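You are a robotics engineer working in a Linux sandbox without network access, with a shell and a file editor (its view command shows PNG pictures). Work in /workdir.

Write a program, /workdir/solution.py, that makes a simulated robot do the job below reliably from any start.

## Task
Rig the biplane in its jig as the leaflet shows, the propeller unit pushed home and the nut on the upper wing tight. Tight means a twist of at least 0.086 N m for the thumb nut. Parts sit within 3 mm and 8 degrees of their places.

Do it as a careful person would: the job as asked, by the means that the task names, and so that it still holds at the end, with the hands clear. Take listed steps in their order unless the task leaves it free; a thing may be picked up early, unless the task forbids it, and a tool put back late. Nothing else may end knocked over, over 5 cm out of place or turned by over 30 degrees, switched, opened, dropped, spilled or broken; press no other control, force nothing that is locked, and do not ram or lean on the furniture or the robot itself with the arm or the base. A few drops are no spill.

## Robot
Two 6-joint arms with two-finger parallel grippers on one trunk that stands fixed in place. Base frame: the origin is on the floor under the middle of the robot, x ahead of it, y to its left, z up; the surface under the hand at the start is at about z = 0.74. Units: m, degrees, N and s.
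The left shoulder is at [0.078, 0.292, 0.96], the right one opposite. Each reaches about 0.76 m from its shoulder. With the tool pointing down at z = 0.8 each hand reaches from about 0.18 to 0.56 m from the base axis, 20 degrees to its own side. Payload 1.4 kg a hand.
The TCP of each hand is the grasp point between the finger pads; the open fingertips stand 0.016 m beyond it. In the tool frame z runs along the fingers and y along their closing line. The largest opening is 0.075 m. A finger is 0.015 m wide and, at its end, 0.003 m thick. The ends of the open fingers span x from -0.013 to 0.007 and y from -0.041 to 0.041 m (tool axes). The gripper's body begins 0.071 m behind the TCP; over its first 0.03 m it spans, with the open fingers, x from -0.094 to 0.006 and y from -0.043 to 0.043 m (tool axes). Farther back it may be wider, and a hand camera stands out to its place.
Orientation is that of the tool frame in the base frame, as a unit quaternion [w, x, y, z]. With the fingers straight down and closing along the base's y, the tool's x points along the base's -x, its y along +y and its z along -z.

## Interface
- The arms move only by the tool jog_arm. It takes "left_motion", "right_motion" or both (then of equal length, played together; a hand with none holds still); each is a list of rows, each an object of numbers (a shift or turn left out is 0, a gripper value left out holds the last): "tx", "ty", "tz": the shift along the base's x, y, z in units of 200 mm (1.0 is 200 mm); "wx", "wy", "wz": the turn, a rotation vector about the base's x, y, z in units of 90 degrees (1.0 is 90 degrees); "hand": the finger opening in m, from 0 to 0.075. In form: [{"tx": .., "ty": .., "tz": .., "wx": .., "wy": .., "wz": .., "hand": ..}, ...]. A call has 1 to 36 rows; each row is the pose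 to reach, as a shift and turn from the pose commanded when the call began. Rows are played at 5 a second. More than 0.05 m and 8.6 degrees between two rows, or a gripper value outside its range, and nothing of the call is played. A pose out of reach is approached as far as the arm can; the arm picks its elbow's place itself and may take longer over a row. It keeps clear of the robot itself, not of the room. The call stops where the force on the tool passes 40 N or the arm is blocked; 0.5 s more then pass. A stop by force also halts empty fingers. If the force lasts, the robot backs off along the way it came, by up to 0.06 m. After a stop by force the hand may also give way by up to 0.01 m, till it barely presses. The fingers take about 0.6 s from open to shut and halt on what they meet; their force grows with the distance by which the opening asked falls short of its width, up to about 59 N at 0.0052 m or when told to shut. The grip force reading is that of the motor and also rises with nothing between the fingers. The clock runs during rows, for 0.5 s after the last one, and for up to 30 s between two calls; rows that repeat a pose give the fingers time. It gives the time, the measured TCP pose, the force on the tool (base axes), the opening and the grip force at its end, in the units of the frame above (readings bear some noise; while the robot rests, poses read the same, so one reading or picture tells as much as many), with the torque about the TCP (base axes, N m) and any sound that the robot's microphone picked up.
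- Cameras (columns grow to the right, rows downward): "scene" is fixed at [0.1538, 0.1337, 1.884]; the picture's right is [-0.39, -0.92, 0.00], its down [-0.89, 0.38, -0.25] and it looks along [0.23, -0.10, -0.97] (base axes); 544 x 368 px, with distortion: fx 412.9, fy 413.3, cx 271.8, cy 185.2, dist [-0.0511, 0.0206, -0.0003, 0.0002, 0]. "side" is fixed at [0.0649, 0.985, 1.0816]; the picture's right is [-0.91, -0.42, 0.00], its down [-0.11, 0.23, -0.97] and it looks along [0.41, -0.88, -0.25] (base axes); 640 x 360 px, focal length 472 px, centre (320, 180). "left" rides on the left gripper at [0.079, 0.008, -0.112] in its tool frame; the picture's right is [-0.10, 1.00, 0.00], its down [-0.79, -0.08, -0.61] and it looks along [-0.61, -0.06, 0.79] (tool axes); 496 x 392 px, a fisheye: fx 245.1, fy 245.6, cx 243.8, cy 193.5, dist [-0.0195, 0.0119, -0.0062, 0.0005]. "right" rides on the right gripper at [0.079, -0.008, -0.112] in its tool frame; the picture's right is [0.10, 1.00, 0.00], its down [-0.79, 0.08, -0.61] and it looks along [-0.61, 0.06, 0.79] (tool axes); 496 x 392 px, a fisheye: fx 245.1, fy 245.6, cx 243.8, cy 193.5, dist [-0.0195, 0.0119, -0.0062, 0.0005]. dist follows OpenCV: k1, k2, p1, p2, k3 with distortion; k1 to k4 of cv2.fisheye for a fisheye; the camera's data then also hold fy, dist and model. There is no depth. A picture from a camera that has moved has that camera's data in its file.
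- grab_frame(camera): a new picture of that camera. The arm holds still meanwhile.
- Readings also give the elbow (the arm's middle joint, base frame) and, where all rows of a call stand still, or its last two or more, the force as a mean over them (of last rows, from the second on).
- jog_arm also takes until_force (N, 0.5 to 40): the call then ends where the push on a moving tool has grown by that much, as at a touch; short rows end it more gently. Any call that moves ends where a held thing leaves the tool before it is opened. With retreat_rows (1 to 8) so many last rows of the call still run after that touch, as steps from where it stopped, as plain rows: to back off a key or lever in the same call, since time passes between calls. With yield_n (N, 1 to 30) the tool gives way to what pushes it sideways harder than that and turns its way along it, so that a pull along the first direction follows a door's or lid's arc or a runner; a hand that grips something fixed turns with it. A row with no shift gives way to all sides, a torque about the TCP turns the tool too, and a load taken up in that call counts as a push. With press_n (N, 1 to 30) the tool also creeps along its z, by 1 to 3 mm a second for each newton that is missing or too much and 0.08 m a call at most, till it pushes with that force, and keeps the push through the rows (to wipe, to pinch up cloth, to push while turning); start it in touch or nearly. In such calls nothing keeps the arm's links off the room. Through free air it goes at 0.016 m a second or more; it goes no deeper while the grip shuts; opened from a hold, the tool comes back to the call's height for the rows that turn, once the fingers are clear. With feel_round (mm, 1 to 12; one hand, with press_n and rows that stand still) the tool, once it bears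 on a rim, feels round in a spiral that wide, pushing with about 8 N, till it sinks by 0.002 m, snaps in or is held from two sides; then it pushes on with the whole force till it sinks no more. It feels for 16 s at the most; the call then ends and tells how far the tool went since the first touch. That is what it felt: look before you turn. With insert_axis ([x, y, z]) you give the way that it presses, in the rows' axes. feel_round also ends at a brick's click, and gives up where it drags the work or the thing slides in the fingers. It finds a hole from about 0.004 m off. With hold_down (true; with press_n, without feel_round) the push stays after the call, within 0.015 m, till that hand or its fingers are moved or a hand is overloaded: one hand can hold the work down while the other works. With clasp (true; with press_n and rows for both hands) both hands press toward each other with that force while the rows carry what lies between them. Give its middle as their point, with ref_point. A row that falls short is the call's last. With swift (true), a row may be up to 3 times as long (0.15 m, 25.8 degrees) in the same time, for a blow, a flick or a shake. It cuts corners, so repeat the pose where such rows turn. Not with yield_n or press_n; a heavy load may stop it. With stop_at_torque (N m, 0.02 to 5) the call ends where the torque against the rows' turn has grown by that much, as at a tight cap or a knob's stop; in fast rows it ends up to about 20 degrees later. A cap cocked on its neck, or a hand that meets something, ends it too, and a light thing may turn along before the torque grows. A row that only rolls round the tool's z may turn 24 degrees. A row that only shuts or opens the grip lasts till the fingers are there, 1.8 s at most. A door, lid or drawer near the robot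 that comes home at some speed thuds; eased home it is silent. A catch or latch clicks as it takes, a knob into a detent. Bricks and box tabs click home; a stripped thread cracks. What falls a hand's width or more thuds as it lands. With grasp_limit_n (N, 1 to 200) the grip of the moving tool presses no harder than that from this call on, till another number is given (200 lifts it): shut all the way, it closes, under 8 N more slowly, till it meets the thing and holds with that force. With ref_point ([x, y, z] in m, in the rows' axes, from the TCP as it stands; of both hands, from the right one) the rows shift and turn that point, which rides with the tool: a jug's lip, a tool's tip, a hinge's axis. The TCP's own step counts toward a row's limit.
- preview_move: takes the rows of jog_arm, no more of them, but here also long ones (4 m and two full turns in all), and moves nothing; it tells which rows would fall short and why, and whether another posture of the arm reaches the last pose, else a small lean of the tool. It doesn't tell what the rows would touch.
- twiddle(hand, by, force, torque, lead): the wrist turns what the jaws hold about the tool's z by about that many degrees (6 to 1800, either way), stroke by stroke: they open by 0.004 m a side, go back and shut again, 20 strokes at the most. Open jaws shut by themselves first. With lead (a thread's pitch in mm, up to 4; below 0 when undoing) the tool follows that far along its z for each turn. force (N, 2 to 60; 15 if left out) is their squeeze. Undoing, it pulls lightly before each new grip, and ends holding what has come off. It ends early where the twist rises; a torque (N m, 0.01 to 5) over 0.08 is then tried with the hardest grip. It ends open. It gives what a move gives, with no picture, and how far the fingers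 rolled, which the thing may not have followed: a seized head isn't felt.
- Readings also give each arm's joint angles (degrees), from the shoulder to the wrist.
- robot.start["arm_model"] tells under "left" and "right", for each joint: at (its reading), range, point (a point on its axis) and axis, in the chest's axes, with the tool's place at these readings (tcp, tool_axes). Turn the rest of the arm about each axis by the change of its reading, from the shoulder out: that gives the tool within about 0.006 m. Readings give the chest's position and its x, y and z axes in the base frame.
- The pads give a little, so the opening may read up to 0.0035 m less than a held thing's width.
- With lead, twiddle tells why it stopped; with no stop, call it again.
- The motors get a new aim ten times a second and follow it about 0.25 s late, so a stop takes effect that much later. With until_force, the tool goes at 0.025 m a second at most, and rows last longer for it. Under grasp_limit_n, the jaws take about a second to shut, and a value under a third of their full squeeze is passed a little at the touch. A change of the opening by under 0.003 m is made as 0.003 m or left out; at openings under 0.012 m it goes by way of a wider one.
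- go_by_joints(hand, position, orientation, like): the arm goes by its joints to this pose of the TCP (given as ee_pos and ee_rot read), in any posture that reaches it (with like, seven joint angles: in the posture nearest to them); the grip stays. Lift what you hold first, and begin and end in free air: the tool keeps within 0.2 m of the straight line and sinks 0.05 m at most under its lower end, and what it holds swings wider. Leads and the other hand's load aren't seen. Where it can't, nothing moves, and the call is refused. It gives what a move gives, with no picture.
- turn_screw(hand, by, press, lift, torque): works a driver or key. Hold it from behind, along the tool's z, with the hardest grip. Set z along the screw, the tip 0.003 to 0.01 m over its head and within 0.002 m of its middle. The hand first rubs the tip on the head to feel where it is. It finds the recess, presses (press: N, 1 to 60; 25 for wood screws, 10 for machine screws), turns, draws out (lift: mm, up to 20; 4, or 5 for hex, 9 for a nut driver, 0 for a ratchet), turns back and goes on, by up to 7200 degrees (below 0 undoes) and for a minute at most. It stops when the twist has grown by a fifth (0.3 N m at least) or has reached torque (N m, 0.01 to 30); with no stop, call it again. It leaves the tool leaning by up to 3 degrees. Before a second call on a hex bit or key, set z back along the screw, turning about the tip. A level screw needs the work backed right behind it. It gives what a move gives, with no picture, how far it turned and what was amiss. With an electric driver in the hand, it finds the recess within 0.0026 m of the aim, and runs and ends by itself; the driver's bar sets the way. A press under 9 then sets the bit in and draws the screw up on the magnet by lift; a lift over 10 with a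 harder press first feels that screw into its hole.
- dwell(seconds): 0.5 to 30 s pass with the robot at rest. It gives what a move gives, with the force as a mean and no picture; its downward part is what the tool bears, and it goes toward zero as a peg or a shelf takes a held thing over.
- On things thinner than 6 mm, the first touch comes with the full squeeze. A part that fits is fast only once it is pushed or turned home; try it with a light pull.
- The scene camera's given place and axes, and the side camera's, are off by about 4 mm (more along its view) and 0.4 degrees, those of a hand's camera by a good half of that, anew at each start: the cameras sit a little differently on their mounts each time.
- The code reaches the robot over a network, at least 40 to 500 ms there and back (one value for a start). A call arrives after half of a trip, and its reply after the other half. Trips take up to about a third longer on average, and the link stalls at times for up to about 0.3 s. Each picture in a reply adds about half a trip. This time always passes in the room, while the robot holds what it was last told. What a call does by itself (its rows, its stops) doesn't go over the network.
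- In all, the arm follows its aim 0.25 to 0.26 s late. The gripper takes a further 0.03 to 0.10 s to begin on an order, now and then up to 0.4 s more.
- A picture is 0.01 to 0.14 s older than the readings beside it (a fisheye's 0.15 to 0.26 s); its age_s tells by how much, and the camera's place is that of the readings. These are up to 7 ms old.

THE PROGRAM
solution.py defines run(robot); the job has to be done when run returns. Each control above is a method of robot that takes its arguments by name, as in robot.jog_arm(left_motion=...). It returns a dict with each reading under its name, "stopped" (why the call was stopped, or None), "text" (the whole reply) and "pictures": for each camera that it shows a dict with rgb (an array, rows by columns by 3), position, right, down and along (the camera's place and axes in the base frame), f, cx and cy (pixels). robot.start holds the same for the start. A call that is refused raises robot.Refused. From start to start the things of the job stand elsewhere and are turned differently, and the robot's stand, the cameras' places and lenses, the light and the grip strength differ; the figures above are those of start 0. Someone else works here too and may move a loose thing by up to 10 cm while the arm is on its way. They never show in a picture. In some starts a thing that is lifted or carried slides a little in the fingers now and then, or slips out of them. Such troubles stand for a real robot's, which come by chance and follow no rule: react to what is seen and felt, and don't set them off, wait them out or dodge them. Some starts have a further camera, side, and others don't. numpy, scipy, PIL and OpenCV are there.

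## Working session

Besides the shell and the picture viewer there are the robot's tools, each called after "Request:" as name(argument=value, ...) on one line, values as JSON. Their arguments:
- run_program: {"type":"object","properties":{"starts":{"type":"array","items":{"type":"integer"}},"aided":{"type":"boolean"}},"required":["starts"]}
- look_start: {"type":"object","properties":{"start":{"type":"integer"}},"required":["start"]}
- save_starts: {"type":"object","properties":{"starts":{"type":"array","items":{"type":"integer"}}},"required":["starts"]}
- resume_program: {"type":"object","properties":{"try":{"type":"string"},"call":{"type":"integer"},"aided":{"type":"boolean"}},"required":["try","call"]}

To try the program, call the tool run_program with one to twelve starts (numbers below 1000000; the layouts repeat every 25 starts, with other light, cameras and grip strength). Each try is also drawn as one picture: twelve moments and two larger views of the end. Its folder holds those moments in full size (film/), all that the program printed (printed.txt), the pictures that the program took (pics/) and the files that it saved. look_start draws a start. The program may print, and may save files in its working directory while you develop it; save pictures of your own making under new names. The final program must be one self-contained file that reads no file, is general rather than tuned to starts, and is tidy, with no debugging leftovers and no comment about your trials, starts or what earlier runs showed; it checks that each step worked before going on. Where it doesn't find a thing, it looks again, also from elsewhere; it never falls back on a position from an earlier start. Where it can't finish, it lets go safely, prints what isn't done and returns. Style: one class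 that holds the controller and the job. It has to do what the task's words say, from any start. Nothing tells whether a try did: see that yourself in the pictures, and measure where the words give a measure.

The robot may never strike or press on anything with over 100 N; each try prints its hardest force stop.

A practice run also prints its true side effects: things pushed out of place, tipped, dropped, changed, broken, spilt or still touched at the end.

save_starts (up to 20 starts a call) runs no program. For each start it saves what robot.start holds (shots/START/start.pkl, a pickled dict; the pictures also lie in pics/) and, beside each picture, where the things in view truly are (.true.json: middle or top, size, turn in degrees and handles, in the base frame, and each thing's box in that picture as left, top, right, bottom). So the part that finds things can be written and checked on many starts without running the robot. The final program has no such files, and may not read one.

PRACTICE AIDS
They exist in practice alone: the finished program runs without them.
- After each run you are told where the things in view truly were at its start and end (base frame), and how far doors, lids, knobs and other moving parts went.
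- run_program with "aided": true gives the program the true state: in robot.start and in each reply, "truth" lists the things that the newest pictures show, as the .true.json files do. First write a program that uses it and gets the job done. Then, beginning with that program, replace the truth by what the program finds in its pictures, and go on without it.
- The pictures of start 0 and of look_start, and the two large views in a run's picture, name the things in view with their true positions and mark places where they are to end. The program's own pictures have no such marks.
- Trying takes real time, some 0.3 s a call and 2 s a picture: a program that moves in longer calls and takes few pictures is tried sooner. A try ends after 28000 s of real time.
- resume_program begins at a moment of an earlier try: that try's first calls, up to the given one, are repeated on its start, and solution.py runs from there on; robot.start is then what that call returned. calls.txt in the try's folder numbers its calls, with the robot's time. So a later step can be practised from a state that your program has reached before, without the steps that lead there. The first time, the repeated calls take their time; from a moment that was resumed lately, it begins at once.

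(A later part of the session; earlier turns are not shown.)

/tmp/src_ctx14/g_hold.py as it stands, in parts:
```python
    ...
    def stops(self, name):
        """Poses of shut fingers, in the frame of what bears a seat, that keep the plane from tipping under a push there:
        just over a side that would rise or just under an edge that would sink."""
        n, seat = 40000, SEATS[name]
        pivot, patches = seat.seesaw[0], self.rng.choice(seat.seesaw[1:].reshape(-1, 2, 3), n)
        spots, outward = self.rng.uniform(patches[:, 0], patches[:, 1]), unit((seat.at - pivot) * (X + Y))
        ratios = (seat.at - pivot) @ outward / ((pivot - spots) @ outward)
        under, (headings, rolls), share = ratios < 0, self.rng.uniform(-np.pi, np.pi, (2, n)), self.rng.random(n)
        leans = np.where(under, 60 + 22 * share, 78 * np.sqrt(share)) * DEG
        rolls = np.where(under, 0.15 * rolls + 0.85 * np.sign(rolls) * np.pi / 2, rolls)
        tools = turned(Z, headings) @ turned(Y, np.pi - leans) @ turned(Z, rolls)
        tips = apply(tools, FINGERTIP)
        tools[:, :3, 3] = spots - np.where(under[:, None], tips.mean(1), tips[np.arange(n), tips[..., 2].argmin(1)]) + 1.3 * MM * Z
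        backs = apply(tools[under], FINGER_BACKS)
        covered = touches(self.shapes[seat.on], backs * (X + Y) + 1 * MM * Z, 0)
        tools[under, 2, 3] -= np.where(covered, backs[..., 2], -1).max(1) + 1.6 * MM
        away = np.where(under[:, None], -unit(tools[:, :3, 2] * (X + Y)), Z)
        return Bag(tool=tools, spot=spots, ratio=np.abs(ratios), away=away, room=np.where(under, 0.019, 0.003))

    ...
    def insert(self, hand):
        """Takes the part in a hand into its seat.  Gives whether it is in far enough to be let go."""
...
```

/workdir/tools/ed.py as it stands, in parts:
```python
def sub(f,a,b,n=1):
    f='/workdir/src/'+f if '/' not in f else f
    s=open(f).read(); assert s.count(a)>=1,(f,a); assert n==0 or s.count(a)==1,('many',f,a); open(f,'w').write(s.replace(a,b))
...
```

```bash
cd /workdir; cat src/h_job.py
```

```text
    # ---- taking stock

    def lay_out(self, origin):
        """Expects the fixtures and the parts in their holders as they belong round a jig at this pose."""
        for name, (_, place, shift, turn) in FIXTURES.items():
            self.put(name, origin @ pose(np.array(place) * MM), six((shift, shift, 0.1), (0.02, 0.02, turn)))
        for name, part in PARTS.items():
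            if part.holder:
                self.put(name, self.where(part.holder) @ pose(np.array(part.home) * MM), six((5, 5, 0.3), (1, 1, 2)))

    def find_bench(self):
        """Finds the bench and its fixtures in the scene camera's picture."""
        shot, cell = self.shoot("scene"), 0.004
        floor = np.stack(np.meshgrid(np.arange(0, 1.1, cell), np.arange(-1, 1, cell), [TABLE], indexing="ij"), -1)[:, :, 0]
        pixels = project(shot.lens, apply(inverse(self.where("scene")), floor)).astype(np.float32)
        above = chroma(tone(cv2.remap(shot.image, pixels, None, cv2.INTER_LINEAR, borderMode=cv2.BORDER_REPLICATE))).astype(np.float32)
        patch = np.stack(np.meshgrid(np.arange(-0.2, 0.2, cell), np.arange(-0.52, 0.54, cell), [0], indexing="ij"), -1)[:, :, 0]
        results = []
        for turn in np.arange(-20, 21, 2) * DEG:
            self.lay_out(turned(Z, turn))
            hit = cast(self.bodies()[0][:len(self.present)], pose((0, 0, 6)), unit(patch.reshape(-1, 3) - 6 * Z))
            colours = np.where(np.isnan(hit.colour), PAINTS["birch"], hit.colour).reshape(patch.shape)
            _, merit, _, (j, i) = cv2.minMaxLoc(cv2.matchTemplate(above, chroma(tone(colours)).astype(np.float32), cv2.TM_CCOEFF_NORMED))
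            results.append((merit, turn, floor[i, j] - patch[0, 0]))
        _, turn, place = max(results, key=lambda result: result[0])
        self.lay_out(pose(place, turn * Z))
        self.balance(shot)
        self.forget("leaflet")
        for name in sorted(self.present, key=lambda name: name != "bench"):
            self.fit(shot, [name], 0.3)
        self.balance(shot)
        self.find_leaflet(shot)
        gauge = self.slopes("jig")[[0, 1, 5]]
        gain = self.covariance @ gauge.T @ np.linalg.inv(gauge @ self.covariance @ gauge.T)
        self.covariance = self.covariance - 0.9999 * gain @ gauge @ self.covariance
        return shot

    def find_leaflet(self, shot):
        """Finds the leaflet, which stands somewhere behind the jig, by the bench that it hides."""
        self.forget("leaflet")
        hit = self.render(shot, 3)
        usable = (hit.body == self.present.index("bench")) & ~hit.vague
        green = hit.seen @ [-0.5, 1, -0.5]
        hidden = np.clip((np.percentile(green[usable], 65) - green) / 0.1 - 1, -1, 1) * usable
        places = self.where("jig") @ pose(self.rng.uniform((0.19, -0.2, 0), (0.3, 0.2, 0), (3000, 3)), self.rng.normal(size=(3000, 1)) * 3 * DEG * Z)
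        outlines = project(shot.lens, apply(inverse(self.where("scene")) @ places, self.shapes["leaflet"].corners)) / 3
        merits = []
        for corners in outlines:
            covered = cv2.fillConvexPoly(np.zeros(hit.grid, np.float32), cv2.convexHull(np.int32(16 * corners)), 1, shift=4)
            merits.append(covered.ravel() @ hidden)
        self.put("leaflet", places[np.argmax(merits)], six((6, 6, 0.1), (0.3, 0.3, 2)))
        self.fit(shot, ["leaflet"])

    def take_stock(self):
        """Finds all things and learns the arms' errors from a few views of the fixtures."""
        for hand in HANDS:
            self.resume(hand, PARKED * [np.sign(self.arms[hand].base[1, 3]), 1, 1, 1, 1, 1])
        shot = self.find_bench()
        for name, part in PARTS.items():
            if not part.holder:
                self.search(shot, name)
                self.unsure.add(name)
        for hand in HANDS:
            self.find_fingers(self.look(hand))
        for hand, fixtures in (("left", ("jig", "rack", "jig", "rack")), ("right", ("jig", "tray", "stand", "tray"))):
            for name, far in zip(fixtures, (0.32, 0.28, 0.24, 0.22)):
                if self.view(hand, self.middle(name), [name, hand + " tool"], distances=(far, far + 0.06)):
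                    self.look(hand)
            self.park(hand)
        self.surveyed = True

    # ---- the job

    def nearer(self, point):
        """The hands, the one first whose shoulder is nearer to a point."""
        return sorted(HANDS, key=lambda hand: norm(self.arms[hand].base[:3, 3] - point))

    def inspect(self, name):
        """Has a close look at where a part is believed to be.  Gives whether it is there."""
        for attempt in range(3):
            target = self.middle(name)
            hand = next((hand for hand in self.nearer(target) if self.clear(hand) and self.view(hand, target, [name], distances=(0.15, 0.28))), None)
            if hand is None:
                return self.sees(self.look("scene"), name)
            shot = self.look(hand)
            if not self.sees(shot, name) or name in self.unsure and name not in self.fitted and not attempt:
                if not self.search(shot, name, target):
                    return False
                if (self.fit(shot, [name], 0.4) or 0) < 0.4 or norm(self.middle(name) - target) > 0.03:
                    continue
            if self.doubt(name) < 1.5 * MM:
                return True
        return self.sees(self.look(hand), name)

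    def find(self, name):
        """Makes sure where a loose part lies, looking all over the bench if need be."""
        if name in self.present and self.inspect(name):
            return
        self.forget(name)
        self.unsure.add(name)
        for hand in HANDS:
            self.park(hand)
        if self.search(self.look("scene"), name) and self.inspect(name):
            return
        for y, x in itertools.product((0, -0.2, 0.2, -0.38, 0.38), (-0.06, 0.16)):
            self.forget(name)
            target = apply(self.where("jig"), (x, y, 0))
            hand = self.nearer(target)[0]
            if self.clear(hand) and self.view(hand, target, [hand + " tool"], distances=(0.25, 0.35)):
                if self.search(self.look(hand), name) and self.inspect(name):
                    return
        raise RuntimeError(f"the {name} wasn't found")

    def move(self, name, carry):
        """Takes a part and, if it is bound for a spot, puts it there."""
        hand = HANDS[carry.hand]
        if self.take(name, carry) and carry.goal == "spot" and not self.put_down(hand):
            self.set_aside(hand)

    def fetch(self, name):
        """Gets a part into a hand with a grip that suits its seat, by way of other places or grips if need be.  Gives the hand."""
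        for _ in range(10):
            hand = self.holder(name)
            if hand and self.arms[hand].grip.tries:
                return hand
            if not hand:
                self.find(name)
            carry = self.plan(name)
            if carry:
                self.move(name, carry)
            elif hand and PARTS[name].holder and self.allows(hand, self.seat_of(name) @ self.arms[hand].grip.end):
                return hand
            elif any(self.held()):
                self.set_aside(max(HANDS, key=lambda hand: (bool(self.arms[hand].load), self.arms[hand].load != name)))
            else:
                break
        raise RuntimeError(f"the {name} couldn't be gripped")

    def fit_in(self, hand):
        """Takes the part in a hand into its seat, with the other hand's help, and lets go."""
        arm, other = self.arms[hand], OTHER[hand]
        name, seat = arm.load, SEATS[arm.load]
        tries, arm.grip.tries = arm.grip.tries, 0
        self.note_seat(hand)
        if not (self.allows(hand, self.seat_of(name) @ arm.grip.end) and self.clear(hand)
                and self.travel(hand, self.reach(hand, self.aim(hand, seat.depth + 0.012)))):
            raise RuntimeError(f"there is no way to the seat of the {name}")
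        arm.grip.tries = max(tries - 1, 0)
        self.look(hand)
        self.watch(other, name)
        if not any([self.sees(shot, name) for shot in self.look_twice(hand)]):
            raise RuntimeError(f"the {name} can't be made out in the hand")
        retreat = self.guard(other, name) if len(seat.seesaw) and not self.arms[other].load else None
        if retreat is not None and self.doubt(name, seat.on) > 2 * MM:
            self.lift(other, retreat)
            self.watch(other, name)
            retreat = None
        self.checkpoint("ready " + name)
        if self.insert(hand):
            self.checkpoint("inserted " + name)
            self.let_go(hand, six(1, 1.5))
        else:
            self.slide(hand, self.aim(hand, seat.depth + 0.015))
        if retreat is not None:
            self.lift(other, retreat)
        if arm.load:
            raise RuntimeError(f"the {name} didn't go in")

    def mount(self, name):
        """Fits a part and checks that it is home."""
        hand = self.fetch(name)
        self.fit_in(hand)
        self.fitted.append(name)
        if not self.confirm(name, self.look_twice(hand)):
            raise RuntimeError(f"the {name} isn't home")
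        self.unsure.discard(name)
        if name == "propeller":
            self.push_home()
        self.checkpoint("fitted " + name)

    def confirm(self, name, shots):
        """Whether some pictures or a closer look show a fitted part at home.  If not, it counts as loose again."""
        self.show(name, "confirm " + name)
        home = any(self.sees(shot, name) for shot in shots) and self.is_home(name) or self.inspect(name) and self.is_home(name, 1.5 * MM)
        if home:
            self.put(name, self.where(name), six(0.2, 0.3), SEATS[name].on)
        else:
            self.show(name, "DISPLACED " + name)
            self.fitted.remove(name)
            self.put(name, self.where(name), six(1, 1.5))
        return home

    def push_home(self):
        """Presses on the propeller's spinner till the cowling is at the nose."""
        for _ in range(3):
            if self.press("propeller", SPINNER, 15) and self.inspect("propeller") and self.is_within("propeller", 1.3 * MM):
                return
            self.show("propeller", "pressed")
        if not self.is_within("propeller", 2 * MM):
            raise RuntimeError("the propeller isn't pushed home")

    def make_room(self):
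        """Looks up the parts whose places are in doubt, and moves those that would be in the way later on, or out of reach."""
        for name in [name for name in PARTS if name in self.unsure and name not in self.fitted + self.held()]:
            for _ in range(4):
                self.find(name)
                carry = None if PARTS[name].holder else self.plan(name, early=True)
                if carry is None or carry.goal != "spot":
                    break
                self.move(name, carry)
            self.unsure.discard(name)

    def review(self):
        """Checks those fitted parts that could still be put right.  Gives whether all are home."""
        for hand in HANDS:
            if not self.park(hand):
                self.lift(hand)
        shots = [self.look(hand) for hand in HANDS if self.clear(hand) and self.view(hand, self.mouth("pylon"), self.fitted, distances=(0.22, 0.32))]
        count = len(self.fitted)
        for name in reversed(PARTS):
            if name in self.fitted and LOCKS.get(name) not in self.fitted and not (self.tight and name == "nut"):
                self.confirm(name, shots)
        return len(self.fitted) == count

    def carry_on(self, upset):
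        """Does what is left of the job, after a check of the plane if something has gone wrong."""
        if not self.surveyed:
            self.take_stock()
            self.checkpoint("stock")
        if upset and self.fitted:
            self.review()
        for hand, arm in self.arms.items():
            if arm.load and not arm.grip.tries and not PARTS[arm.load].holder:
                self.set_aside(hand)
        for name in PARTS:
            if name not in self.fitted:
                self.make_room()
                self.mount(name)
        if not self.tight:
            self.tighten()
            self.checkpoint("tight")
        if not self.review():
            raise RuntimeError("a part has left its place")
        if not self.is_within("propeller", 1.3 * MM):
            self.push_home()

    def work(self):
        """Does the job, going on after mishaps, and leaves the hands empty and clear."""
        troubles = []
        while len(troubles) < 14 and not (troubles and troubles.count(troubles[-1]) > 4):
            try:
                self.carry_on(bool(troubles))
                break
            except (RuntimeError, ValueError, self.robot.Refused) as trouble:
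                log("TROUBLE", trouble if isinstance(trouble, RuntimeError) else traceback.format_exc())
                self.checkpoint("trouble")
                troubles.append(str(trouble))
        else:
            print("Not done:", ", ".join([f"{name} not fitted" for name in PARTS if name not in self.fitted] + ["nut not tight"] * (not self.tight) + troubles[-1:]))
        for hand in HANDS:
            self.put_away(hand)

    def put_away(self, hand):
        """Empties a hand and takes it clear of the work."""
        with contextlib.suppress(RuntimeError, ValueError, self.robot.Refused):
            if self.arms[hand].load:
                self.set_aside(hand)
        with contextlib.suppress(RuntimeError, ValueError, self.robot.Refused):
            if self.arms[hand].load:
                self.slide(hand, pose((2 * MM - self.clearance(self.arms[hand].load)) * Z) @ self.where(hand + " tool"))
                self.let_go(hand, six(3, 7))
        with contextlib.suppress(RuntimeError, ValueError, self.robot.Refused):
            if not self.park(hand):
                self.lift(hand)
                self.park(hand)


def run(robot):
    Rigger(robot).work()
```

```bash
cd /workdir; python3 - <<'E'
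import sys; sys.path.insert(0,'tools')
from ed import *
sub('src/g_hold.py','spots, outward = self.rng.uniform(patches[:, 0], patches[:, 1]), unit','spots, outward = self.rng.uniform(patches.min(1), patches.max(1)), unit')
E
python3 build.py; cat tools/lg.sh; for s in 324 318 321 311; do echo "== $s"; grep -n -E "MARK|TROUBLE|STOP|heard" runs/045_start$s/log.txt | cut -c1-150 | head -60; done
```

```text
#!/bin/bash
# lg.sh run [from] [to] : log without looks and nudges
f=$(ls -d /workdir/runs/$1* | head -1)/log.txt
awk -v a=${2:-0} -v b=${3:-999999} '{ if (match($0,/^\[[0-9]+\]/)) n=substr($0,2,RLENGTH-2)+0; if (n>=a && n<=b) print }' $f | grep -v -e "${V:-look \|nudge\|swing lead}" | cut -c1-${W:-180}
== 324
16:[26] MARK stock clock 77.9 cpu 16 18:50:31
82:[108] MARK ready lower wing clock 312.2 cpu 58 18:55:09
130:[150] MARK entered lower wing clock 349.6 cpu 64 18:56:20
134:[153] MARK inserted lower wing clock 352.6 cpu 64 18:56:25
138:[157] MARK fitted lower wing clock 357.6 cpu 65 18:56:30
154:[177] MARK ready fuselage clock 413.2 cpu 70 18:57:25
269:[266] MARK entered fuselage clock 488.1 cpu 90 18:59:44
273:[269] MARK inserted fuselage clock 491.2 cpu 90 18:59:50
277:[273] MARK fitted fuselage clock 496.2 cpu 91 18:59:54
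339:[375] TROUBLE the tailplane couldn't be gripped
340:[375] MARK trouble clock 839.1 cpu 141 19:05:59
385:[466] TROUBLE the tailplane couldn't be gripped
386:[466] MARK trouble clock 1200.1 cpu 191 19:12:30
434:[549] TROUBLE the tailplane couldn't be gripped
435:[549] MARK trouble clock 1533.7 cpu 241 19:19:11
481:[637] TROUBLE the tailplane couldn't be gripped
482:[637] MARK trouble clock 1895.7 cpu 289 19:25:00
534:[731] TROUBLE the tailplane couldn't be gripped
535:[731] MARK trouble clock 2257.0 cpu 340 19:30:25
541:[742] MARK end clock 2301.1 cpu 342 19:30:57
== 318
16:[26] MARK stock clock 72.6 cpu 15 18:49:52
65:[79] MARK ready lower wing clock 228.2 cpu 53 18:53:40
95:[106] MARK entered lower wing clock 252.8 cpu 57 18:54:15
99:[109] MARK inserted lower wing clock 255.6 cpu 57 18:54:20
103:[113] MARK fitted lower wing clock 260.1 cpu 58 18:54:25
117:[132] MARK ready fuselage clock 307.4 cpu 64 18:55:21
167:[174] MARK entered fuselage clock 343.8 cpu 71 18:56:35
168:[174] MARK inserted fuselage clock 343.8 cpu 71 18:56:35
172:[178] MARK fitted fuselage clock 348.1 cpu 72 18:56:41
193:[204] MARK ready tailplane clock 416.2 cpu 86 18:57:57
218:[226] MARK entered tailplane clock 433.5 cpu 91 18:58:29
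219:[226] MARK inserted tailplane clock 433.5 cpu 91 18:58:29
223:[231] MARK fitted tailplane clock 439.1 cpu 91 18:58:35
244:[261] MARK ready fin clock 512.5 cpu 98 18:59:39
274:[287] MARK entered fin clock 531.9 cpu 102 19:00:13
298:[304] MARK inserted fin clock 557.3 cpu 107 19:01:13
302:[309] MARK fitted fin clock 563.7 cpu 107 19:01:21
315:[325] TROUBLE there is no way to the seat of the propeller
316:[325] MARK trouble clock 606.1 cpu 115 19:02:03
389:[439] MARK ready propeller clock 939.9 cpu 158 19:06:43
421:[459] MARK entered propeller clock 955.5 cpu 162 19:07:16
428:[466] MARK inserted propeller clock 967.1 cpu 164 19:07:34
442:[479] TROUBLE the propeller isn't home
443:[479] MARK trouble clock 1003.6 cpu 170 19:08:09
479:[525] TROUBLE the propeller wasn't found
480:[525] MARK trouble clock 1174.6 cpu 189 19:10:20
511:[562] TROUBLE the propeller wasn't found
512:[562] MARK trouble clock 1315.7 cpu 205 19:12:04
540:[597] TROUBLE the propeller wasn't found
541:[597] MARK trouble clock 1441.6 cpu 218 19:13:31
577:[639] TROUBLE the propeller wasn't found
578:[639] MARK trouble clock 1596.3 cpu 236 19:15:40
609:[676] TROUBLE the propeller wasn't found
610:[676] MARK trouble clock 1720.7 cpu 251 19:17:25
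611:[677] MARK end clock 1728.8 cpu 252 19:17:30
== 321
17:[25] MARK stock clock 75.5 cpu 16 18:50:33
87:[97] MARK ready lower wing clock 282.4 cpu 68 18:55:13
152:[148] MARK entered lower wing clock 320.6 cpu 77 18:56:36
156:[151] MARK inserted lower wing clock 323.8 cpu 78 18:56:43
160:[155] MARK fitted lower wing clock 328.5 cpu 78 18:56:47
179:[182] MARK ready fuselage clock 387.7 cpu 85 18:57:43
217:[213] MARK entered fuselage clock 415.1 cpu 91 18:58:29
218:[213] MARK inserted fuselage clock 415.1 cpu 91 18:58:29
222:[217] MARK fitted fuselage clock 419.8 cpu 92 18:58:34
264:[284] MARK ready tailplane clock 586.3 cpu 117 19:01:52
287:[305] MARK entered tailplane clock 605.7 cpu 120 19:02:20
288:[305] MARK inserted tailplane clock 605.7 cpu 120 19:02:20
293:[310] MARK fitted tailplane clock 612.6 cpu 121 19:02:26
315:[346] MARK ready fin clock 708.1 cpu 130 19:03:47
340:[368] MARK entered fin clock 728.5 cpu 133 19:04:22
344:[371] MARK inserted fin clock 731.6 cpu 133 19:04:29
348:[376] MARK fitted fin clock 738.1 cpu 134 19:04:35
365:[399] MARK ready propeller clock 792.9 cpu 141 19:05:23
393:[418] MARK entered propeller clock 812.8 cpu 145 19:05:59
418:[428] MARK inserted propeller clock 828.6 cpu 149 19:06:28
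437:[441] TROUBLE the propeller isn't home
438:[441] MARK trouble clock 863.3 cpu 154 19:06:58
492:[495] TROUBLE there is no way to the seat of the fuselage
493:[495] MARK trouble clock 1011.1 cpu 176 19:09:21
615:[607] MARK ready lower wing clock 1391.9 cpu 242 19:16:13
643:[631] MARK entered lower wing clock 1414.1 cpu 246 19:16:51
647:[634] MARK inserted lower wing clock 1417.1 cpu 246 19:16:57
651:[638] MARK fitted lower wing clock 1421.5 cpu 247 19:17:02
665:[659] MARK ready fuselage clock 1475.6 cpu 252 19:17:58
698:[689] MARK entered fuselage clock 1506.2 cpu 257 19:18:58
699:[689] MARK inserted fuselage clock 1506.2 cpu 257 19:18:58
703:[693] MARK fitted fuselage clock 1510.9 cpu 257 19:19:05
730:[729] MARK ready tailplane clock 1608.7 cpu 269 19:20:22
763:[760] MARK entered tailplane clock 1640.6 cpu 273 19:21:09
764:[760] MARK inserted tailplane clock 1640.6 cpu 273 19:21:09
768:[765] MARK fitted tailplane clock 1647.7 cpu 274 19:21:14
798:[806] TROUBLE the fin couldn't be gripped
799:[806] MARK trouble clock 1780.4 cpu 292 19:22:51
863:[882] TROUBLE the fin wasn't found
864:[882] MARK trouble clock 2049.5 cpu 323 19:25:40
907:[939] TROUBLE the fin wasn't found
908:[939] MARK trouble clock 2227.6 cpu 342 19:27:29
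1001:[1057] TROUBLE the fin couldn't be gripped
1002:[1057] MARK trouble clock 2626.8 cpu 399 19:31:52
1073:[1146] TROUBLE the fin wasn't found
1074:[1146] MARK trouble clock 2934.2 cpu 445 19:35:07
1136:[1215] TROUBLE the fin wasn't found
1137:[1215] MARK trouble clock 3168.3 cpu 485 19:37:44
1242:[1320] TROUBLE the fin wasn't found
1243:[1320] MARK trouble clock 3540.3 cpu 569 19:42:32
1244:[1322] MARK end clock 3551.9 cpu 570 19:42:39
== 311
16:[25] MARK stock clock 73.4 cpu 14 18:49:11
64:[78] MARK ready lower wing clock 249.5 cpu 52 18:53:24
86:[97] MARK entered lower wing clock 272.8 cpu 54 18:53:52
90:[100] MARK inserted lower wing clock 276.6 cpu 55 18:53:58
94:[104] MARK fitted lower wing clock 282.2 cpu 55 18:54:04
108:[127] MARK ready fuselage clock 352.1 cpu 61 18:55:23
133:[150] MARK entered fuselage clock 382.7 cpu 65 18:56:22
134:[150] MARK inserted fuselage clock 382.7 cpu 65 18:56:22
138:[154] MARK fitted fuselage clock 388.8 cpu 65 18:56:28
161:[184] MARK ready tailplane clock 479.2 cpu 80 18:57:59
190:[208] MARK entered tailplane clock 504.2 cpu 84 18:58:40
191:[208] MARK inserted tailplane clock 504.2 cpu 84 18:58:40
195:[213] MARK fitted tailplane clock 512.2 cpu 85 18:58:47
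222:[248] MARK ready fin clock 605.6 cpu 93 19:00:09
290:[311] MARK entered fin clock 686.4 cpu 103 19:02:31
316:[329] MARK inserted fin clock 723.2 cpu 107 19:03:29
321:[334] MARK fitted fin clock 731.2 cpu 107 19:03:36
363:[393] MARK ready propeller clock 898.9 cpu 135 19:06:12
403:[422] MARK entered propeller clock 938.4 cpu 142 19:07:24
416:[429] MARK inserted propeller clock 952.9 cpu 145 19:07:50
434:[451] MARK fitted propeller clock 1012.2 cpu 148 19:08:37
457:[471] MARK ready pylon clock 1067.5 cpu 157 19:09:37
489:[489] TROUBLE the pylon didn't go in
490:[489] MARK trouble clock 1092.7 cpu 162 19:10:15
526:[514] TROUBLE there is no way to the seat of the fuselage
527:[514] MARK trouble clock 1175.2 cpu 171 19:11:59
609:[536] TROUBLE there is no room to put the fuselage down
610:[536] MARK trouble clock 1308.6 cpu 225 19:18:11
644:[536] TROUBLE there is no room to put the fuselage down
645:[536] MARK trouble clock 1308.6 cpu 247 19:18:37
679:[536] TROUBLE there is no room to put the fuselage down
680:[536] MARK trouble clock 1308.6 cpu 268 19:18:59
714:[536] TROUBLE there is no room to put the fuselage down
715:[536] MARK trouble clock 1308.6 cpu 291 19:19:25
749:[536] TROUBLE there is no room to put the fuselage down
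750:[536] MARK trouble clock 1308.6 cpu 316 19:19:55
784:[538] SOUND ['heard: thud, thud, thud, thud']
795:[553] MARK end clock 1380.7 cpu 344 19:21:40
```

```bash
cd /workdir; for s in 325 303 305 341 345 302 307 314; do echo "== $s"; grep -E "MARK (fitted|stock)|TROUBLE|STOP|heard" runs/045_start$s/log.txt | grep -v Traceback | sed 's/ clock.*//; s/MARK //' | cut -c1-110 | tr '\n' ';'; echo; done
```

```text
== 325
[28] stock;[131] fitted lower wing;[197] fitted fuselage;[304] fitted tailplane;[371] fitted fin;[627] fitted propeller;[708] fitted pylon;[783] fitted left strut;
== 303
[26] stock;[121] fitted lower wing;[183] fitted fuselage;[301] fitted tailplane;[367] fitted fin;[437] fitted propeller;[488] fitted pylon;[551] fitted left strut;
== 305
[26] stock;[132] fitted lower wing;[182] fitted fuselage;[237] fitted tailplane;[301] fitted fin;[378] fitted propeller;[441] fitted pylon;[502] fitted left strut;[503] STOP jog_arm out of reach;[505] STOP jog_arm out of reach;[507] STOP jog_arm out of reach;[510] STOP jog_arm out of reach;[512] STOP jog_arm out of reach;[514] STOP jog_arm out of reach;[516] STOP jog_arm out of reach;[519] STOP jog_arm out of reach;[521] STOP jog_arm out of reach;[523] STOP jog_arm out of reach;[580] STOP jog_arm out of reach;
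== 341
[27] stock;[80] fitted lower wing;[157] fitted fuselage;[257] fitted tailplane;[323] fitted fin;[406] fitted propeller;[458] fitted pylon;[541] fitted left strut;
== 345
[26] stock;[76] STOP jog_arm stopped in row 7 (right hand): the held thing left the tool; the commanded pose is now the m;[77] TROUBLE the lower wing slipped out of the fingers;[144] fitted lower wing;[241] fitted fuselage;[332] fitted tailplane;[463] fitted fin;[563] fitted propeller;[642] fitted pylon;[712] fitted left strut;
== 302
[26] stock;[111] fitted lower wing;[160] fitted fuselage;[255] fitted tailplane;[325] fitted fin;[386] TROUBLE the propeller didn't go in;[435] fitted propeller;[486] fitted pylon;[543] fitted left strut;
== 307
[26] stock;[117] fitted lower wing;[183] fitted fuselage;[274] fitted tailplane;[356] TROUBLE the fin didn't go in;[402] fitted fin;[418] TROUBLE there is no way to the seat of the propeller;[450] TROUBLE there is no way to the seat of the propeller;[645] fitted propeller;[694] fitted pylon;[760] fitted left strut;
== 314
[27] stock;[113] fitted lower wing;[163] fitted fuselage;[304] fitted tailplane;[375] fitted fin;[443] fitted propeller;[572] fitted pylon;[637] fitted left strut;
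```

```bash
cd /workdir; W=200 tools/lg.sh 045_start318 309 480; cat tools/sn.py | head -40
```

```text
[309]     confirm fin gaps [-0.44  0.04 -0.04 -0.44 -0.04 -0.09] rot [-0.17  0.24 -0.37] doubt 1.04
[309] MARK fitted fin clock 563.7 cpu 107 19:01:21
[314] inspect propeller True [ -43.9  -365.4    31.44    0.06   -0.19    0.06] doubt 0.4
[314] plan propeller right seat 2.7 lean 28 29 at [-13.09   0.     5.5 ] 3.7s
[318] settle right True [ 0.5   0.52  0.51  0.22 -0.1  -0.27] in 1
[321] settle right True [-0.45 -0.46 -0.34  0.21 -0.11 -0.18] in 2
[325] take propeller True width 21.2 force 27.6 off plan [ 0.34 -0.52 -0.93 -0.4  -1.66  0.3 ]
[325] travel right False [ 63.02  45.77 -12.7   41.82 -23.76  63.25] 1.2s
[325] TROUBLE there is no way to the seat of the propeller
[325] MARK trouble clock 606.1 cpu 115 19:02:03
[333]     confirm fin gaps [ 0.11  0.02 -0.23  0.11 -0.05 -0.31] rot [-0.25  0.36 -0.35] doubt 0.31
[333]     confirm fuselage gaps [ 0.54 -0.13 -0.09  0.54 -0.23 -0.16] rot [ 0.04  0.05 -0.06] doubt 0.25
[333]     confirm lower wing gaps [ 0.   -0.25  0.36 -0.23 -0.25  0.38] rot [0.01 0.06 0.12] doubt 0.26
[333] set_aside propeller
[336] settle right True [-0.25 -0.2  -0.93 -0.06  0.24  0.03] in 1
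[339] put_down propeller True [-129.47  -68.38   10.05  166.01    0.71    1.45]
[343] search propeller left True [-128.68  -68.56   11.72  164.54   -0.34   -0.28]
[343] inspect propeller True [-128.24  -68.5    10.54  164.42   -0.01   -0.1 ] doubt 0.9
[343] plan propeller right seat 3.1 lean 18 18 at [-12.51   0.     5.61] 3.3s
[345] inspect propeller True [-128.46  -68.4    10.82  164.34    0.56    0.01] doubt 0.4
[345] plan propeller right seat 3.0 lean 20 21 at [-12.7    0.     5.69] 3.7s
[351] settle right True [-0.2   0.73  0.22  0.14  0.02 -0.02] in 1
[358] settle right False [-1.71  0.49 -6.61  0.18 -0.1   0.05] in 6
[359] take propeller False width 38.4 force 0.1 off plan [-11.94   3.28 -35.22  -0.6   -0.07   3.63]
[364] refit propeller 0.26 -> 0.66 [-1.2  -2.47 -0.23 -0.65  1.32  6.29]
[364] inspect propeller True [-129.71  -70.92   10.6   170.78   -0.51    0.97] doubt 0.7
[364] plan propeller right seat 4.6 lean 15 18 at [-12.51   0.     5.51] 3.7s
[369] settle right True [-0.13 -0.76 -0.57 -0.08  0.05 -0.07] in 1
[376] settle right False [-2.18 -0.52 -4.11 -0.35  0.24 -0.65] in 6
[377] take propeller False width 38.4 force 0.0 off plan [ -8.96   2.33 -32.07  -0.     2.98   6.16]
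[381] refit propeller 0.30 -> 0.69 [-0.32 -0.33 -0.24 -0.26 -0.06  5.25]
[381] inspect propeller True [-130.25  -71.15   10.39  176.7     0.53    0.48] doubt 0.7
[381] plan propeller right seat 5.3 lean 8 10 at [-13.73   0.     5.9 ] 2.5s
[386] settle right True [-0.71  0.11 -0.47 -0.02  0.32  0.16] in 1
[393] settle right False [-1.   -0.12 -3.61 -0.07  0.15  0.05] in 6
[394] take propeller False width 38.4 force 0.1 off plan [ -5.81   1.16 -32.88  -0.31   1.35   7.49]
[399] inspect propeller True [-130.54  -71.6    11.07  177.18   -0.32    0.28] doubt 0.3
[399] plan propeller left spot 5.2 lean 5 5 at [-9.13  0.    3.11] 7.4s
[403] settle left True [-0.77  1.8   0.26  0.32  0.04  0.01] in 1
[409] settle left True [ 0.14 -0.25 -0.98 -0.57  0.31  0.05] in 5
[413] take propeller True width 21.2 force 26.3 off plan [ 0.69 -3.08 -1.33 -0.54 -1.1  -0.07]
[416] settle left True [ 0.21  0.33 -0.63  0.07  0.15 -0.01] in 1
[419] put_down propeller True [ -99.13  131.49   10.21 -111.47   -0.56    0.75]
[423] search propeller left True [ -99.29  132.63   11.39 -111.07    1.05   -0.16]
[423] inspect propeller True [ -99.38  131.54   10.51 -110.75    1.12    0.09] doubt 0.9
[423] plan propeller left seat 3.1 lean 17 18 at [-14.     0.     5.63] 3.6s
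[427] settle left True [ 1.04  0.45 -0.18  0.22 -0.18  0.13] in 1
[429] settle left True [ 0.75 -0.49  0.16  0.12 -0.18 -0.16] in 1
[433] take propeller True width 21.2 force 27.5 off plan [-2.86  0.91 -0.32 -0.73  0.2  -0.56]
[439] MARK ready propeller clock 939.9 cpu 158 19:06:43
[441]     miss 4.91 gaps [-32.     5.37  -3.94 -32.05   5.37  -3.76] rot [0.87 0.94 0.26] doubt 0.37
[444]     miss 1.82 gaps [-19.28   1.86  -0.89 -19.19   1.86  -0.75] rot [ 0.64  0.89 -0.41] doubt 0.35
[447]     miss 1.52 gaps [-21.26  -1.41  -0.82 -21.07  -1.42  -0.69] rot [ 0.61  0.89 -0.91] doubt 0.34
[450]     miss 0.32 gaps [-20.4   -0.16  -0.68 -20.23  -0.16  -0.47] rot [ 0.98  0.56 -0.81] doubt 0.33
[451]     edging gaps [-17.01   0.9   -0.27 -16.96   0.9   -0.13] rot [ 0.67  0.18 -0.24] doubt 0.78
[452]     edging gaps [-14.87   0.39   0.16 -14.84   0.39   0.24] rot [ 0.42 -0.21 -0.13] doubt 1.00
[453]     edging gaps [-13.27   0.23   0.6  -13.27   0.23   0.66] rot [ 0.25 -0.49 -0.02] doubt 1.15
[454]     edging gaps [-12.5    0.51   0.51 -12.52   0.51   0.55] rot [ 0.23 -0.55  0.09] doubt 1.25
[455]     edging gaps [-12.24   0.54   0.47 -12.27   0.54   0.51] rot [ 0.18 -0.59  0.12] doubt 1.31
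[456]     edging gaps [-10.51  -0.45   1.08 -10.53  -0.45   1.06] rot [-0.09 -0.93  0.11] doubt 1.38
[458] refit fuselage 0.28 -> 0.42 [-3.03 -0.42  2.11 -1.21  1.43  0.05]
[458] reseat fuselage 0.42 0.42 [-2.64 -0.56  2.9  -2.39 -0.48  0.42]
[459]     swung gaps [-11.63   0.47  -0.71 -11.6    0.47  -0.59] rot [ 0.6  -1.6  -0.15] doubt 0.41
[459] MARK entered propeller clock 955.5 cpu 162 19:07:16
[462]     lowered gaps [-0.45  1.58 -1.65 -0.45  1.58 -1.56] rot [ 0.39 -0.37 -0.02] doubt 0.35
[466]     shaken gaps [-0.14  0.92 -1.22 -0.13  0.92 -1.19] rot [ 0.13 -0.37 -0.04] doubt 0.34
[466] MARK inserted propeller clock 967.1 cpu 164 19:07:34
[470]     confirm propeller gaps [-0.11  0.8  -0.86 -0.1   0.8  -0.85] rot [ 0.08 -0.18 -0.07] doubt 2.25
[474] search propeller left True [-111.65  -23.36   14.41  145.68   -0.01    0.09]
[477] reseat propeller 0.07 0.07 [-76.55  -3.81 -48.43 -83.33 -25.71 -48.49]
[477] search propeller left True [-99.48  13.01  14.01 173.1    0.14   5.84]
[479] reseat propeller 0.26 0.26 [-69.53  26.31 -48.14 -70.87   2.55 -46.14]
[479] search propeller left False
[479] inspect propeller False
[479]     DISPLACED propeller gaps [-69.53  26.31 -48.14 -70.87   2.55 -46.14] rot [  0.22  14.56 172.98] doubt 1.88
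[479] TROUBLE the propeller isn't home
[479] MARK trouble clock 1003.6 cpu 170 19:08:09
"""sn.py run cols scale call[:name[:half_mm]]... -> v/a.png ; 'all' for every snapshot; suffix ! = no dots"""
import sys; sys.path.insert(0,'/workdir/lib')
from dbg import *
import os; os.path.exists('/workdir/v/a.png') and os.remove('/workdir/v/a.png')
run,cols,scale=sys.argv[1],int(sys.argv[2]),float(sys.argv[3]); items=sys.argv[4:]
if items==['all']: items=list(map(str,snaps(run)))
ims=[]
for it in items:
    dots=not it.endswith('!'); a=it.rstrip('!').split(':'); r,shot=load(run,a[0])
    if len(a)==1: ims.append(draw(r,shot,scale,text='%s %s'%(a[0],shot.camera),dots=dots))
    else:
        nm=a[1].replace('_',' '); off=np.array(eval(a[3]))*MM if len(a)>3 else None
        p=apply(r.where(nm),off) if off is not None else r.where(nm)[:3,3] if nm.endswith('tool') else r.middle(nm)
        ims.append(around(r,shot,p,float(a[2])*MM if len(a)>2 else .05,int(400*scale),text='%s %s'%(a[0],shot.camera),dots=dots))
cv2.imwrite('/workdir/v/a.png',tile(ims,cols))
```

```bash
cd /workdir; W=200 tools/lg.sh 045_start321 376 445;
```

```text
[376]     confirm fin gaps [ 0.49 -0.04 -0.04  0.49 -0.11 -0.19] rot [-0.09  0.74 -0.35] doubt 0.89
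[376] MARK fitted fin clock 738.1 cpu 134 19:04:35
[380] inspect propeller True [ -44.36 -364.85   31.11   -0.09    0.02    0.02] doubt 0.3
[380] plan propeller right seat 2.8 lean 30 30 at [-12.     0.     5.58] 2.9s
[385] settle right True [-0.05 -0.6  -0.4  -0.03 -0.25 -0.34] in 2
[388] settle right True [-0.4  -0.22  0.13 -0.17 -0.42 -0.28] in 2
[392] take propeller True width 21.2 force 26.1 off plan [ 0.29 -0.35 -0.28  0.63 -0.84 -0.03]
[394] refit propeller 0.08 -> 0.57 [-1.09  0.19 -2.99 -0.02  1.29  0.76]
[399] MARK ready propeller clock 792.9 cpu 141 19:05:23
[401]     miss 3.83 gaps [-24.1    3.23  -1.57 -24.35   3.23  -1.48] rot [0.41 0.93 1.18] doubt 0.39
[404]     miss 1.65 gaps [-16.77   1.64  -0.6  -16.87   1.64  -0.68] rot [-0.41  0.28  0.51] doubt 0.36
[407]     miss 0.08 gaps [-18.73   0.04  -1.43 -18.84   0.04  -1.6 ] rot [-0.81  0.66  0.52] doubt 0.35
[408]     edging gaps [-17.56  -1.39  -1.47 -17.6   -1.39  -1.62] rot [-0.74  0.66  0.18] doubt 0.80
[409]     edging gaps [-14.43   1.36   0.14 -14.49   1.36   0.09] rot [-0.22 -0.11  0.26] doubt 1.06
[410]     edging gaps [-13.09  -0.11   0.31 -13.07  -0.11   0.28] rot [-0.12 -0.18 -0.06] doubt 1.21
[411]     edging gaps [-11.43  -0.14   0.8  -11.39  -0.14   0.8 ] rot [ 0.03 -0.46 -0.18] doubt 1.32
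[414]     swung gaps [-12.32   0.52   0.57 -12.31   0.52   0.59] rot [ 0.08 -0.55 -0.05] doubt 0.35
[417] refit fuselage 0.27 -> 0.51 [ 2.03  0.35  3.51  0.5   2.42 -0.89]
[417] reseat fuselage 0.51 0.51 [ 1.69  0.48  4.77  2.06 -0.77  0.78]
[418] reseat fuselage 0.75 0.75 [ 1.04  0.53  4.67  1.42 -0.66  0.45]
[418]     shaken gaps [-4.91  0.01 -0.54 -5.01  0.01 -0.55] rot [-0.01 -5.27  0.45] doubt 0.90
[418] MARK entered propeller clock 812.8 cpu 145 19:05:59
[421] refit tailplane 0.11 -> 0.72 [ 0.61 -0.04  4.46  2.06  6.55 -0.32]
[421] reseat tailplane 0.72 0.72 [ 0.42 -0.14  5.94  0.25 -0.06  2.95]
[421] reseat fuselage 0.22 0.22 [ 1.12  0.4   4.57  1.47 -0.43  0.76]
[422] refit fuselage 0.07 -> 0.40 [ 1.09 -2.24  2.91 -0.07 -1.46  0.79]
[422] reseat fuselage 0.40 0.40 [ 2.31 -2.24  6.78  2.48 -1.86  5.2 ]
[422]     shaken gaps [1.11 3.73 1.69 1.27 3.73 1.79] rot [ 0.44 -5.29 -0.79] doubt 1.56
[424] refit tailplane 0.34 -> 0.65 [-0.14 -0.35 -1.55 -1.7  -7.87 -0.15]
[424] reseat tailplane 0.65 0.65 [ 0.23 -0.38  2.43  0.23 -0.46  3.1 ]
[424] reseat fuselage 0.38 0.38 [ 1.61 -0.74  7.86  1.84 -1.49  5.64]
[425] refit fuselage 0.17 -> 0.42 [ 1.29  0.6  -2.16 -0.4  -2.6  -0.22]
[425] reseat fuselage 0.42 0.42 [ 3.15 -0.14  4.46  2.93 -0.98  6.14]
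[425]     lowered gaps [ 0.37  0.76 -0.74  0.29  0.76 -0.52] rot [1.05 0.36 0.41] doubt 1.50
[427] refit tailplane 0.22 -> 0.70 [ 0.84 -0.58  6.08  0.32 -1.74  0.65]
[427] reseat tailplane 0.70 0.70 [ 2.78 -1.54  7.75  2.67  0.36  9.22]
[427] refit fuselage 0.28 -> 0.48 [ 2.32  0.11  3.36  0.71 -1.64 -0.25]
[427] reseat fuselage 0.48 0.48 [ 5.78  0.45  7.06  5.18 -0.7  11.2 ]
[428] reseat fuselage 0.70 0.70 [ 7.93  0.65  5.51  7.09 -0.89 11.05]
[428]     lowered gaps [-5.19 -0.42 -1.66 -5.37 -0.42 -1.71] rot [-0.26  3.24  0.85] doubt 0.46
[428] MARK inserted propeller clock 828.6 cpu 149 19:06:28
[431] reseat tailplane 0.07 0.07 [ 2.81 -1.58  7.7   2.7   0.33  9.18]
[431] reseat fuselage 0.40 0.40 [ 8.02  0.46  5.44  7.15 -0.71 11.15]
[432] refit fuselage 0.24 -> 0.72 [-0.04  1.26 -1.65 -0.63  4.25  0.18]
[432] reseat fuselage 0.72 0.72 [7.46 1.57 5.73 7.54 0.9  5.  ]
[432]     confirm propeller gaps [-5.95 -1.32 -3.7  -6.02 -1.32 -3.6 ] rot [ 0.47 -1.    0.36] doubt 2.46
[437] refit tailplane 0.08 -> 0.78 [-5.02  0.55 -8.23 -1.33  3.72 -6.2 ]
[437] reseat tailplane 0.78 0.78 [-2.19  0.38  0.31 -2.21 -0.5   0.09]
[437] reseat propeller 0.08 0.08 [-6.35 -0.07 -2.98 -6.43 -0.07 -2.9 ]
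[437] reseat fuselage 0.63 0.63 [ 7.82  0.34  4.97  7.91 -0.37  4.12]
[437] search propeller right True [-83.64  19.17  11.54 -55.22   0.15   4.19]
[441] reseat propeller 0.55 0.55 [-44.24   8.52 -56.21 -34.46   3.38 -55.13]
[441] reseat fuselage 0.47 0.47 [ 7.78  0.31  4.99  7.88 -0.37  4.12]
[441] inspect propeller True [-83.68  18.8   11.88 -55.53   0.09   4.64] doubt 0.4
[441]     DISPLACED propeller gaps [-44.24   8.52 -56.21 -34.46   3.38 -55.13] rot [  4.75  -2.53 -54.93] doubt 0.44
[441] TROUBLE the propeller isn't home
[441] MARK trouble clock 863.3 cpu 154 19:06:58
[445] reseat fuselage 0.72 0.72 [ 7.86  0.31  4.95  7.95 -0.36  4.05]
```

```bash
cd /workdir; ls runs/045_start318/snaps | tr '\n' ' ' | cut -c1-3000 | tr ' ' '\n' | grep -E "^0?4[4-7]" | tr '\n' ' '; python3 tools/sn.py 045_start318 4 0.8 458:propeller:60 459:propeller:60 461:propeller:60 462:propeller:60 465:propeller:60 466:propeller:60 469:propeller:60 470:propeller:60
```

```text
0440.pkl 0441.pkl 0443.pkl 0444.pkl 0446.pkl 0447.pkl 0449.pkl 0450.pkl 0458.pkl 0459.pkl 0461.pkl 0462.pkl 0465.pkl 0466.pkl 0469.pkl 0470.pkl 0474.pkl 0477.pkl 0479.pkl 
```

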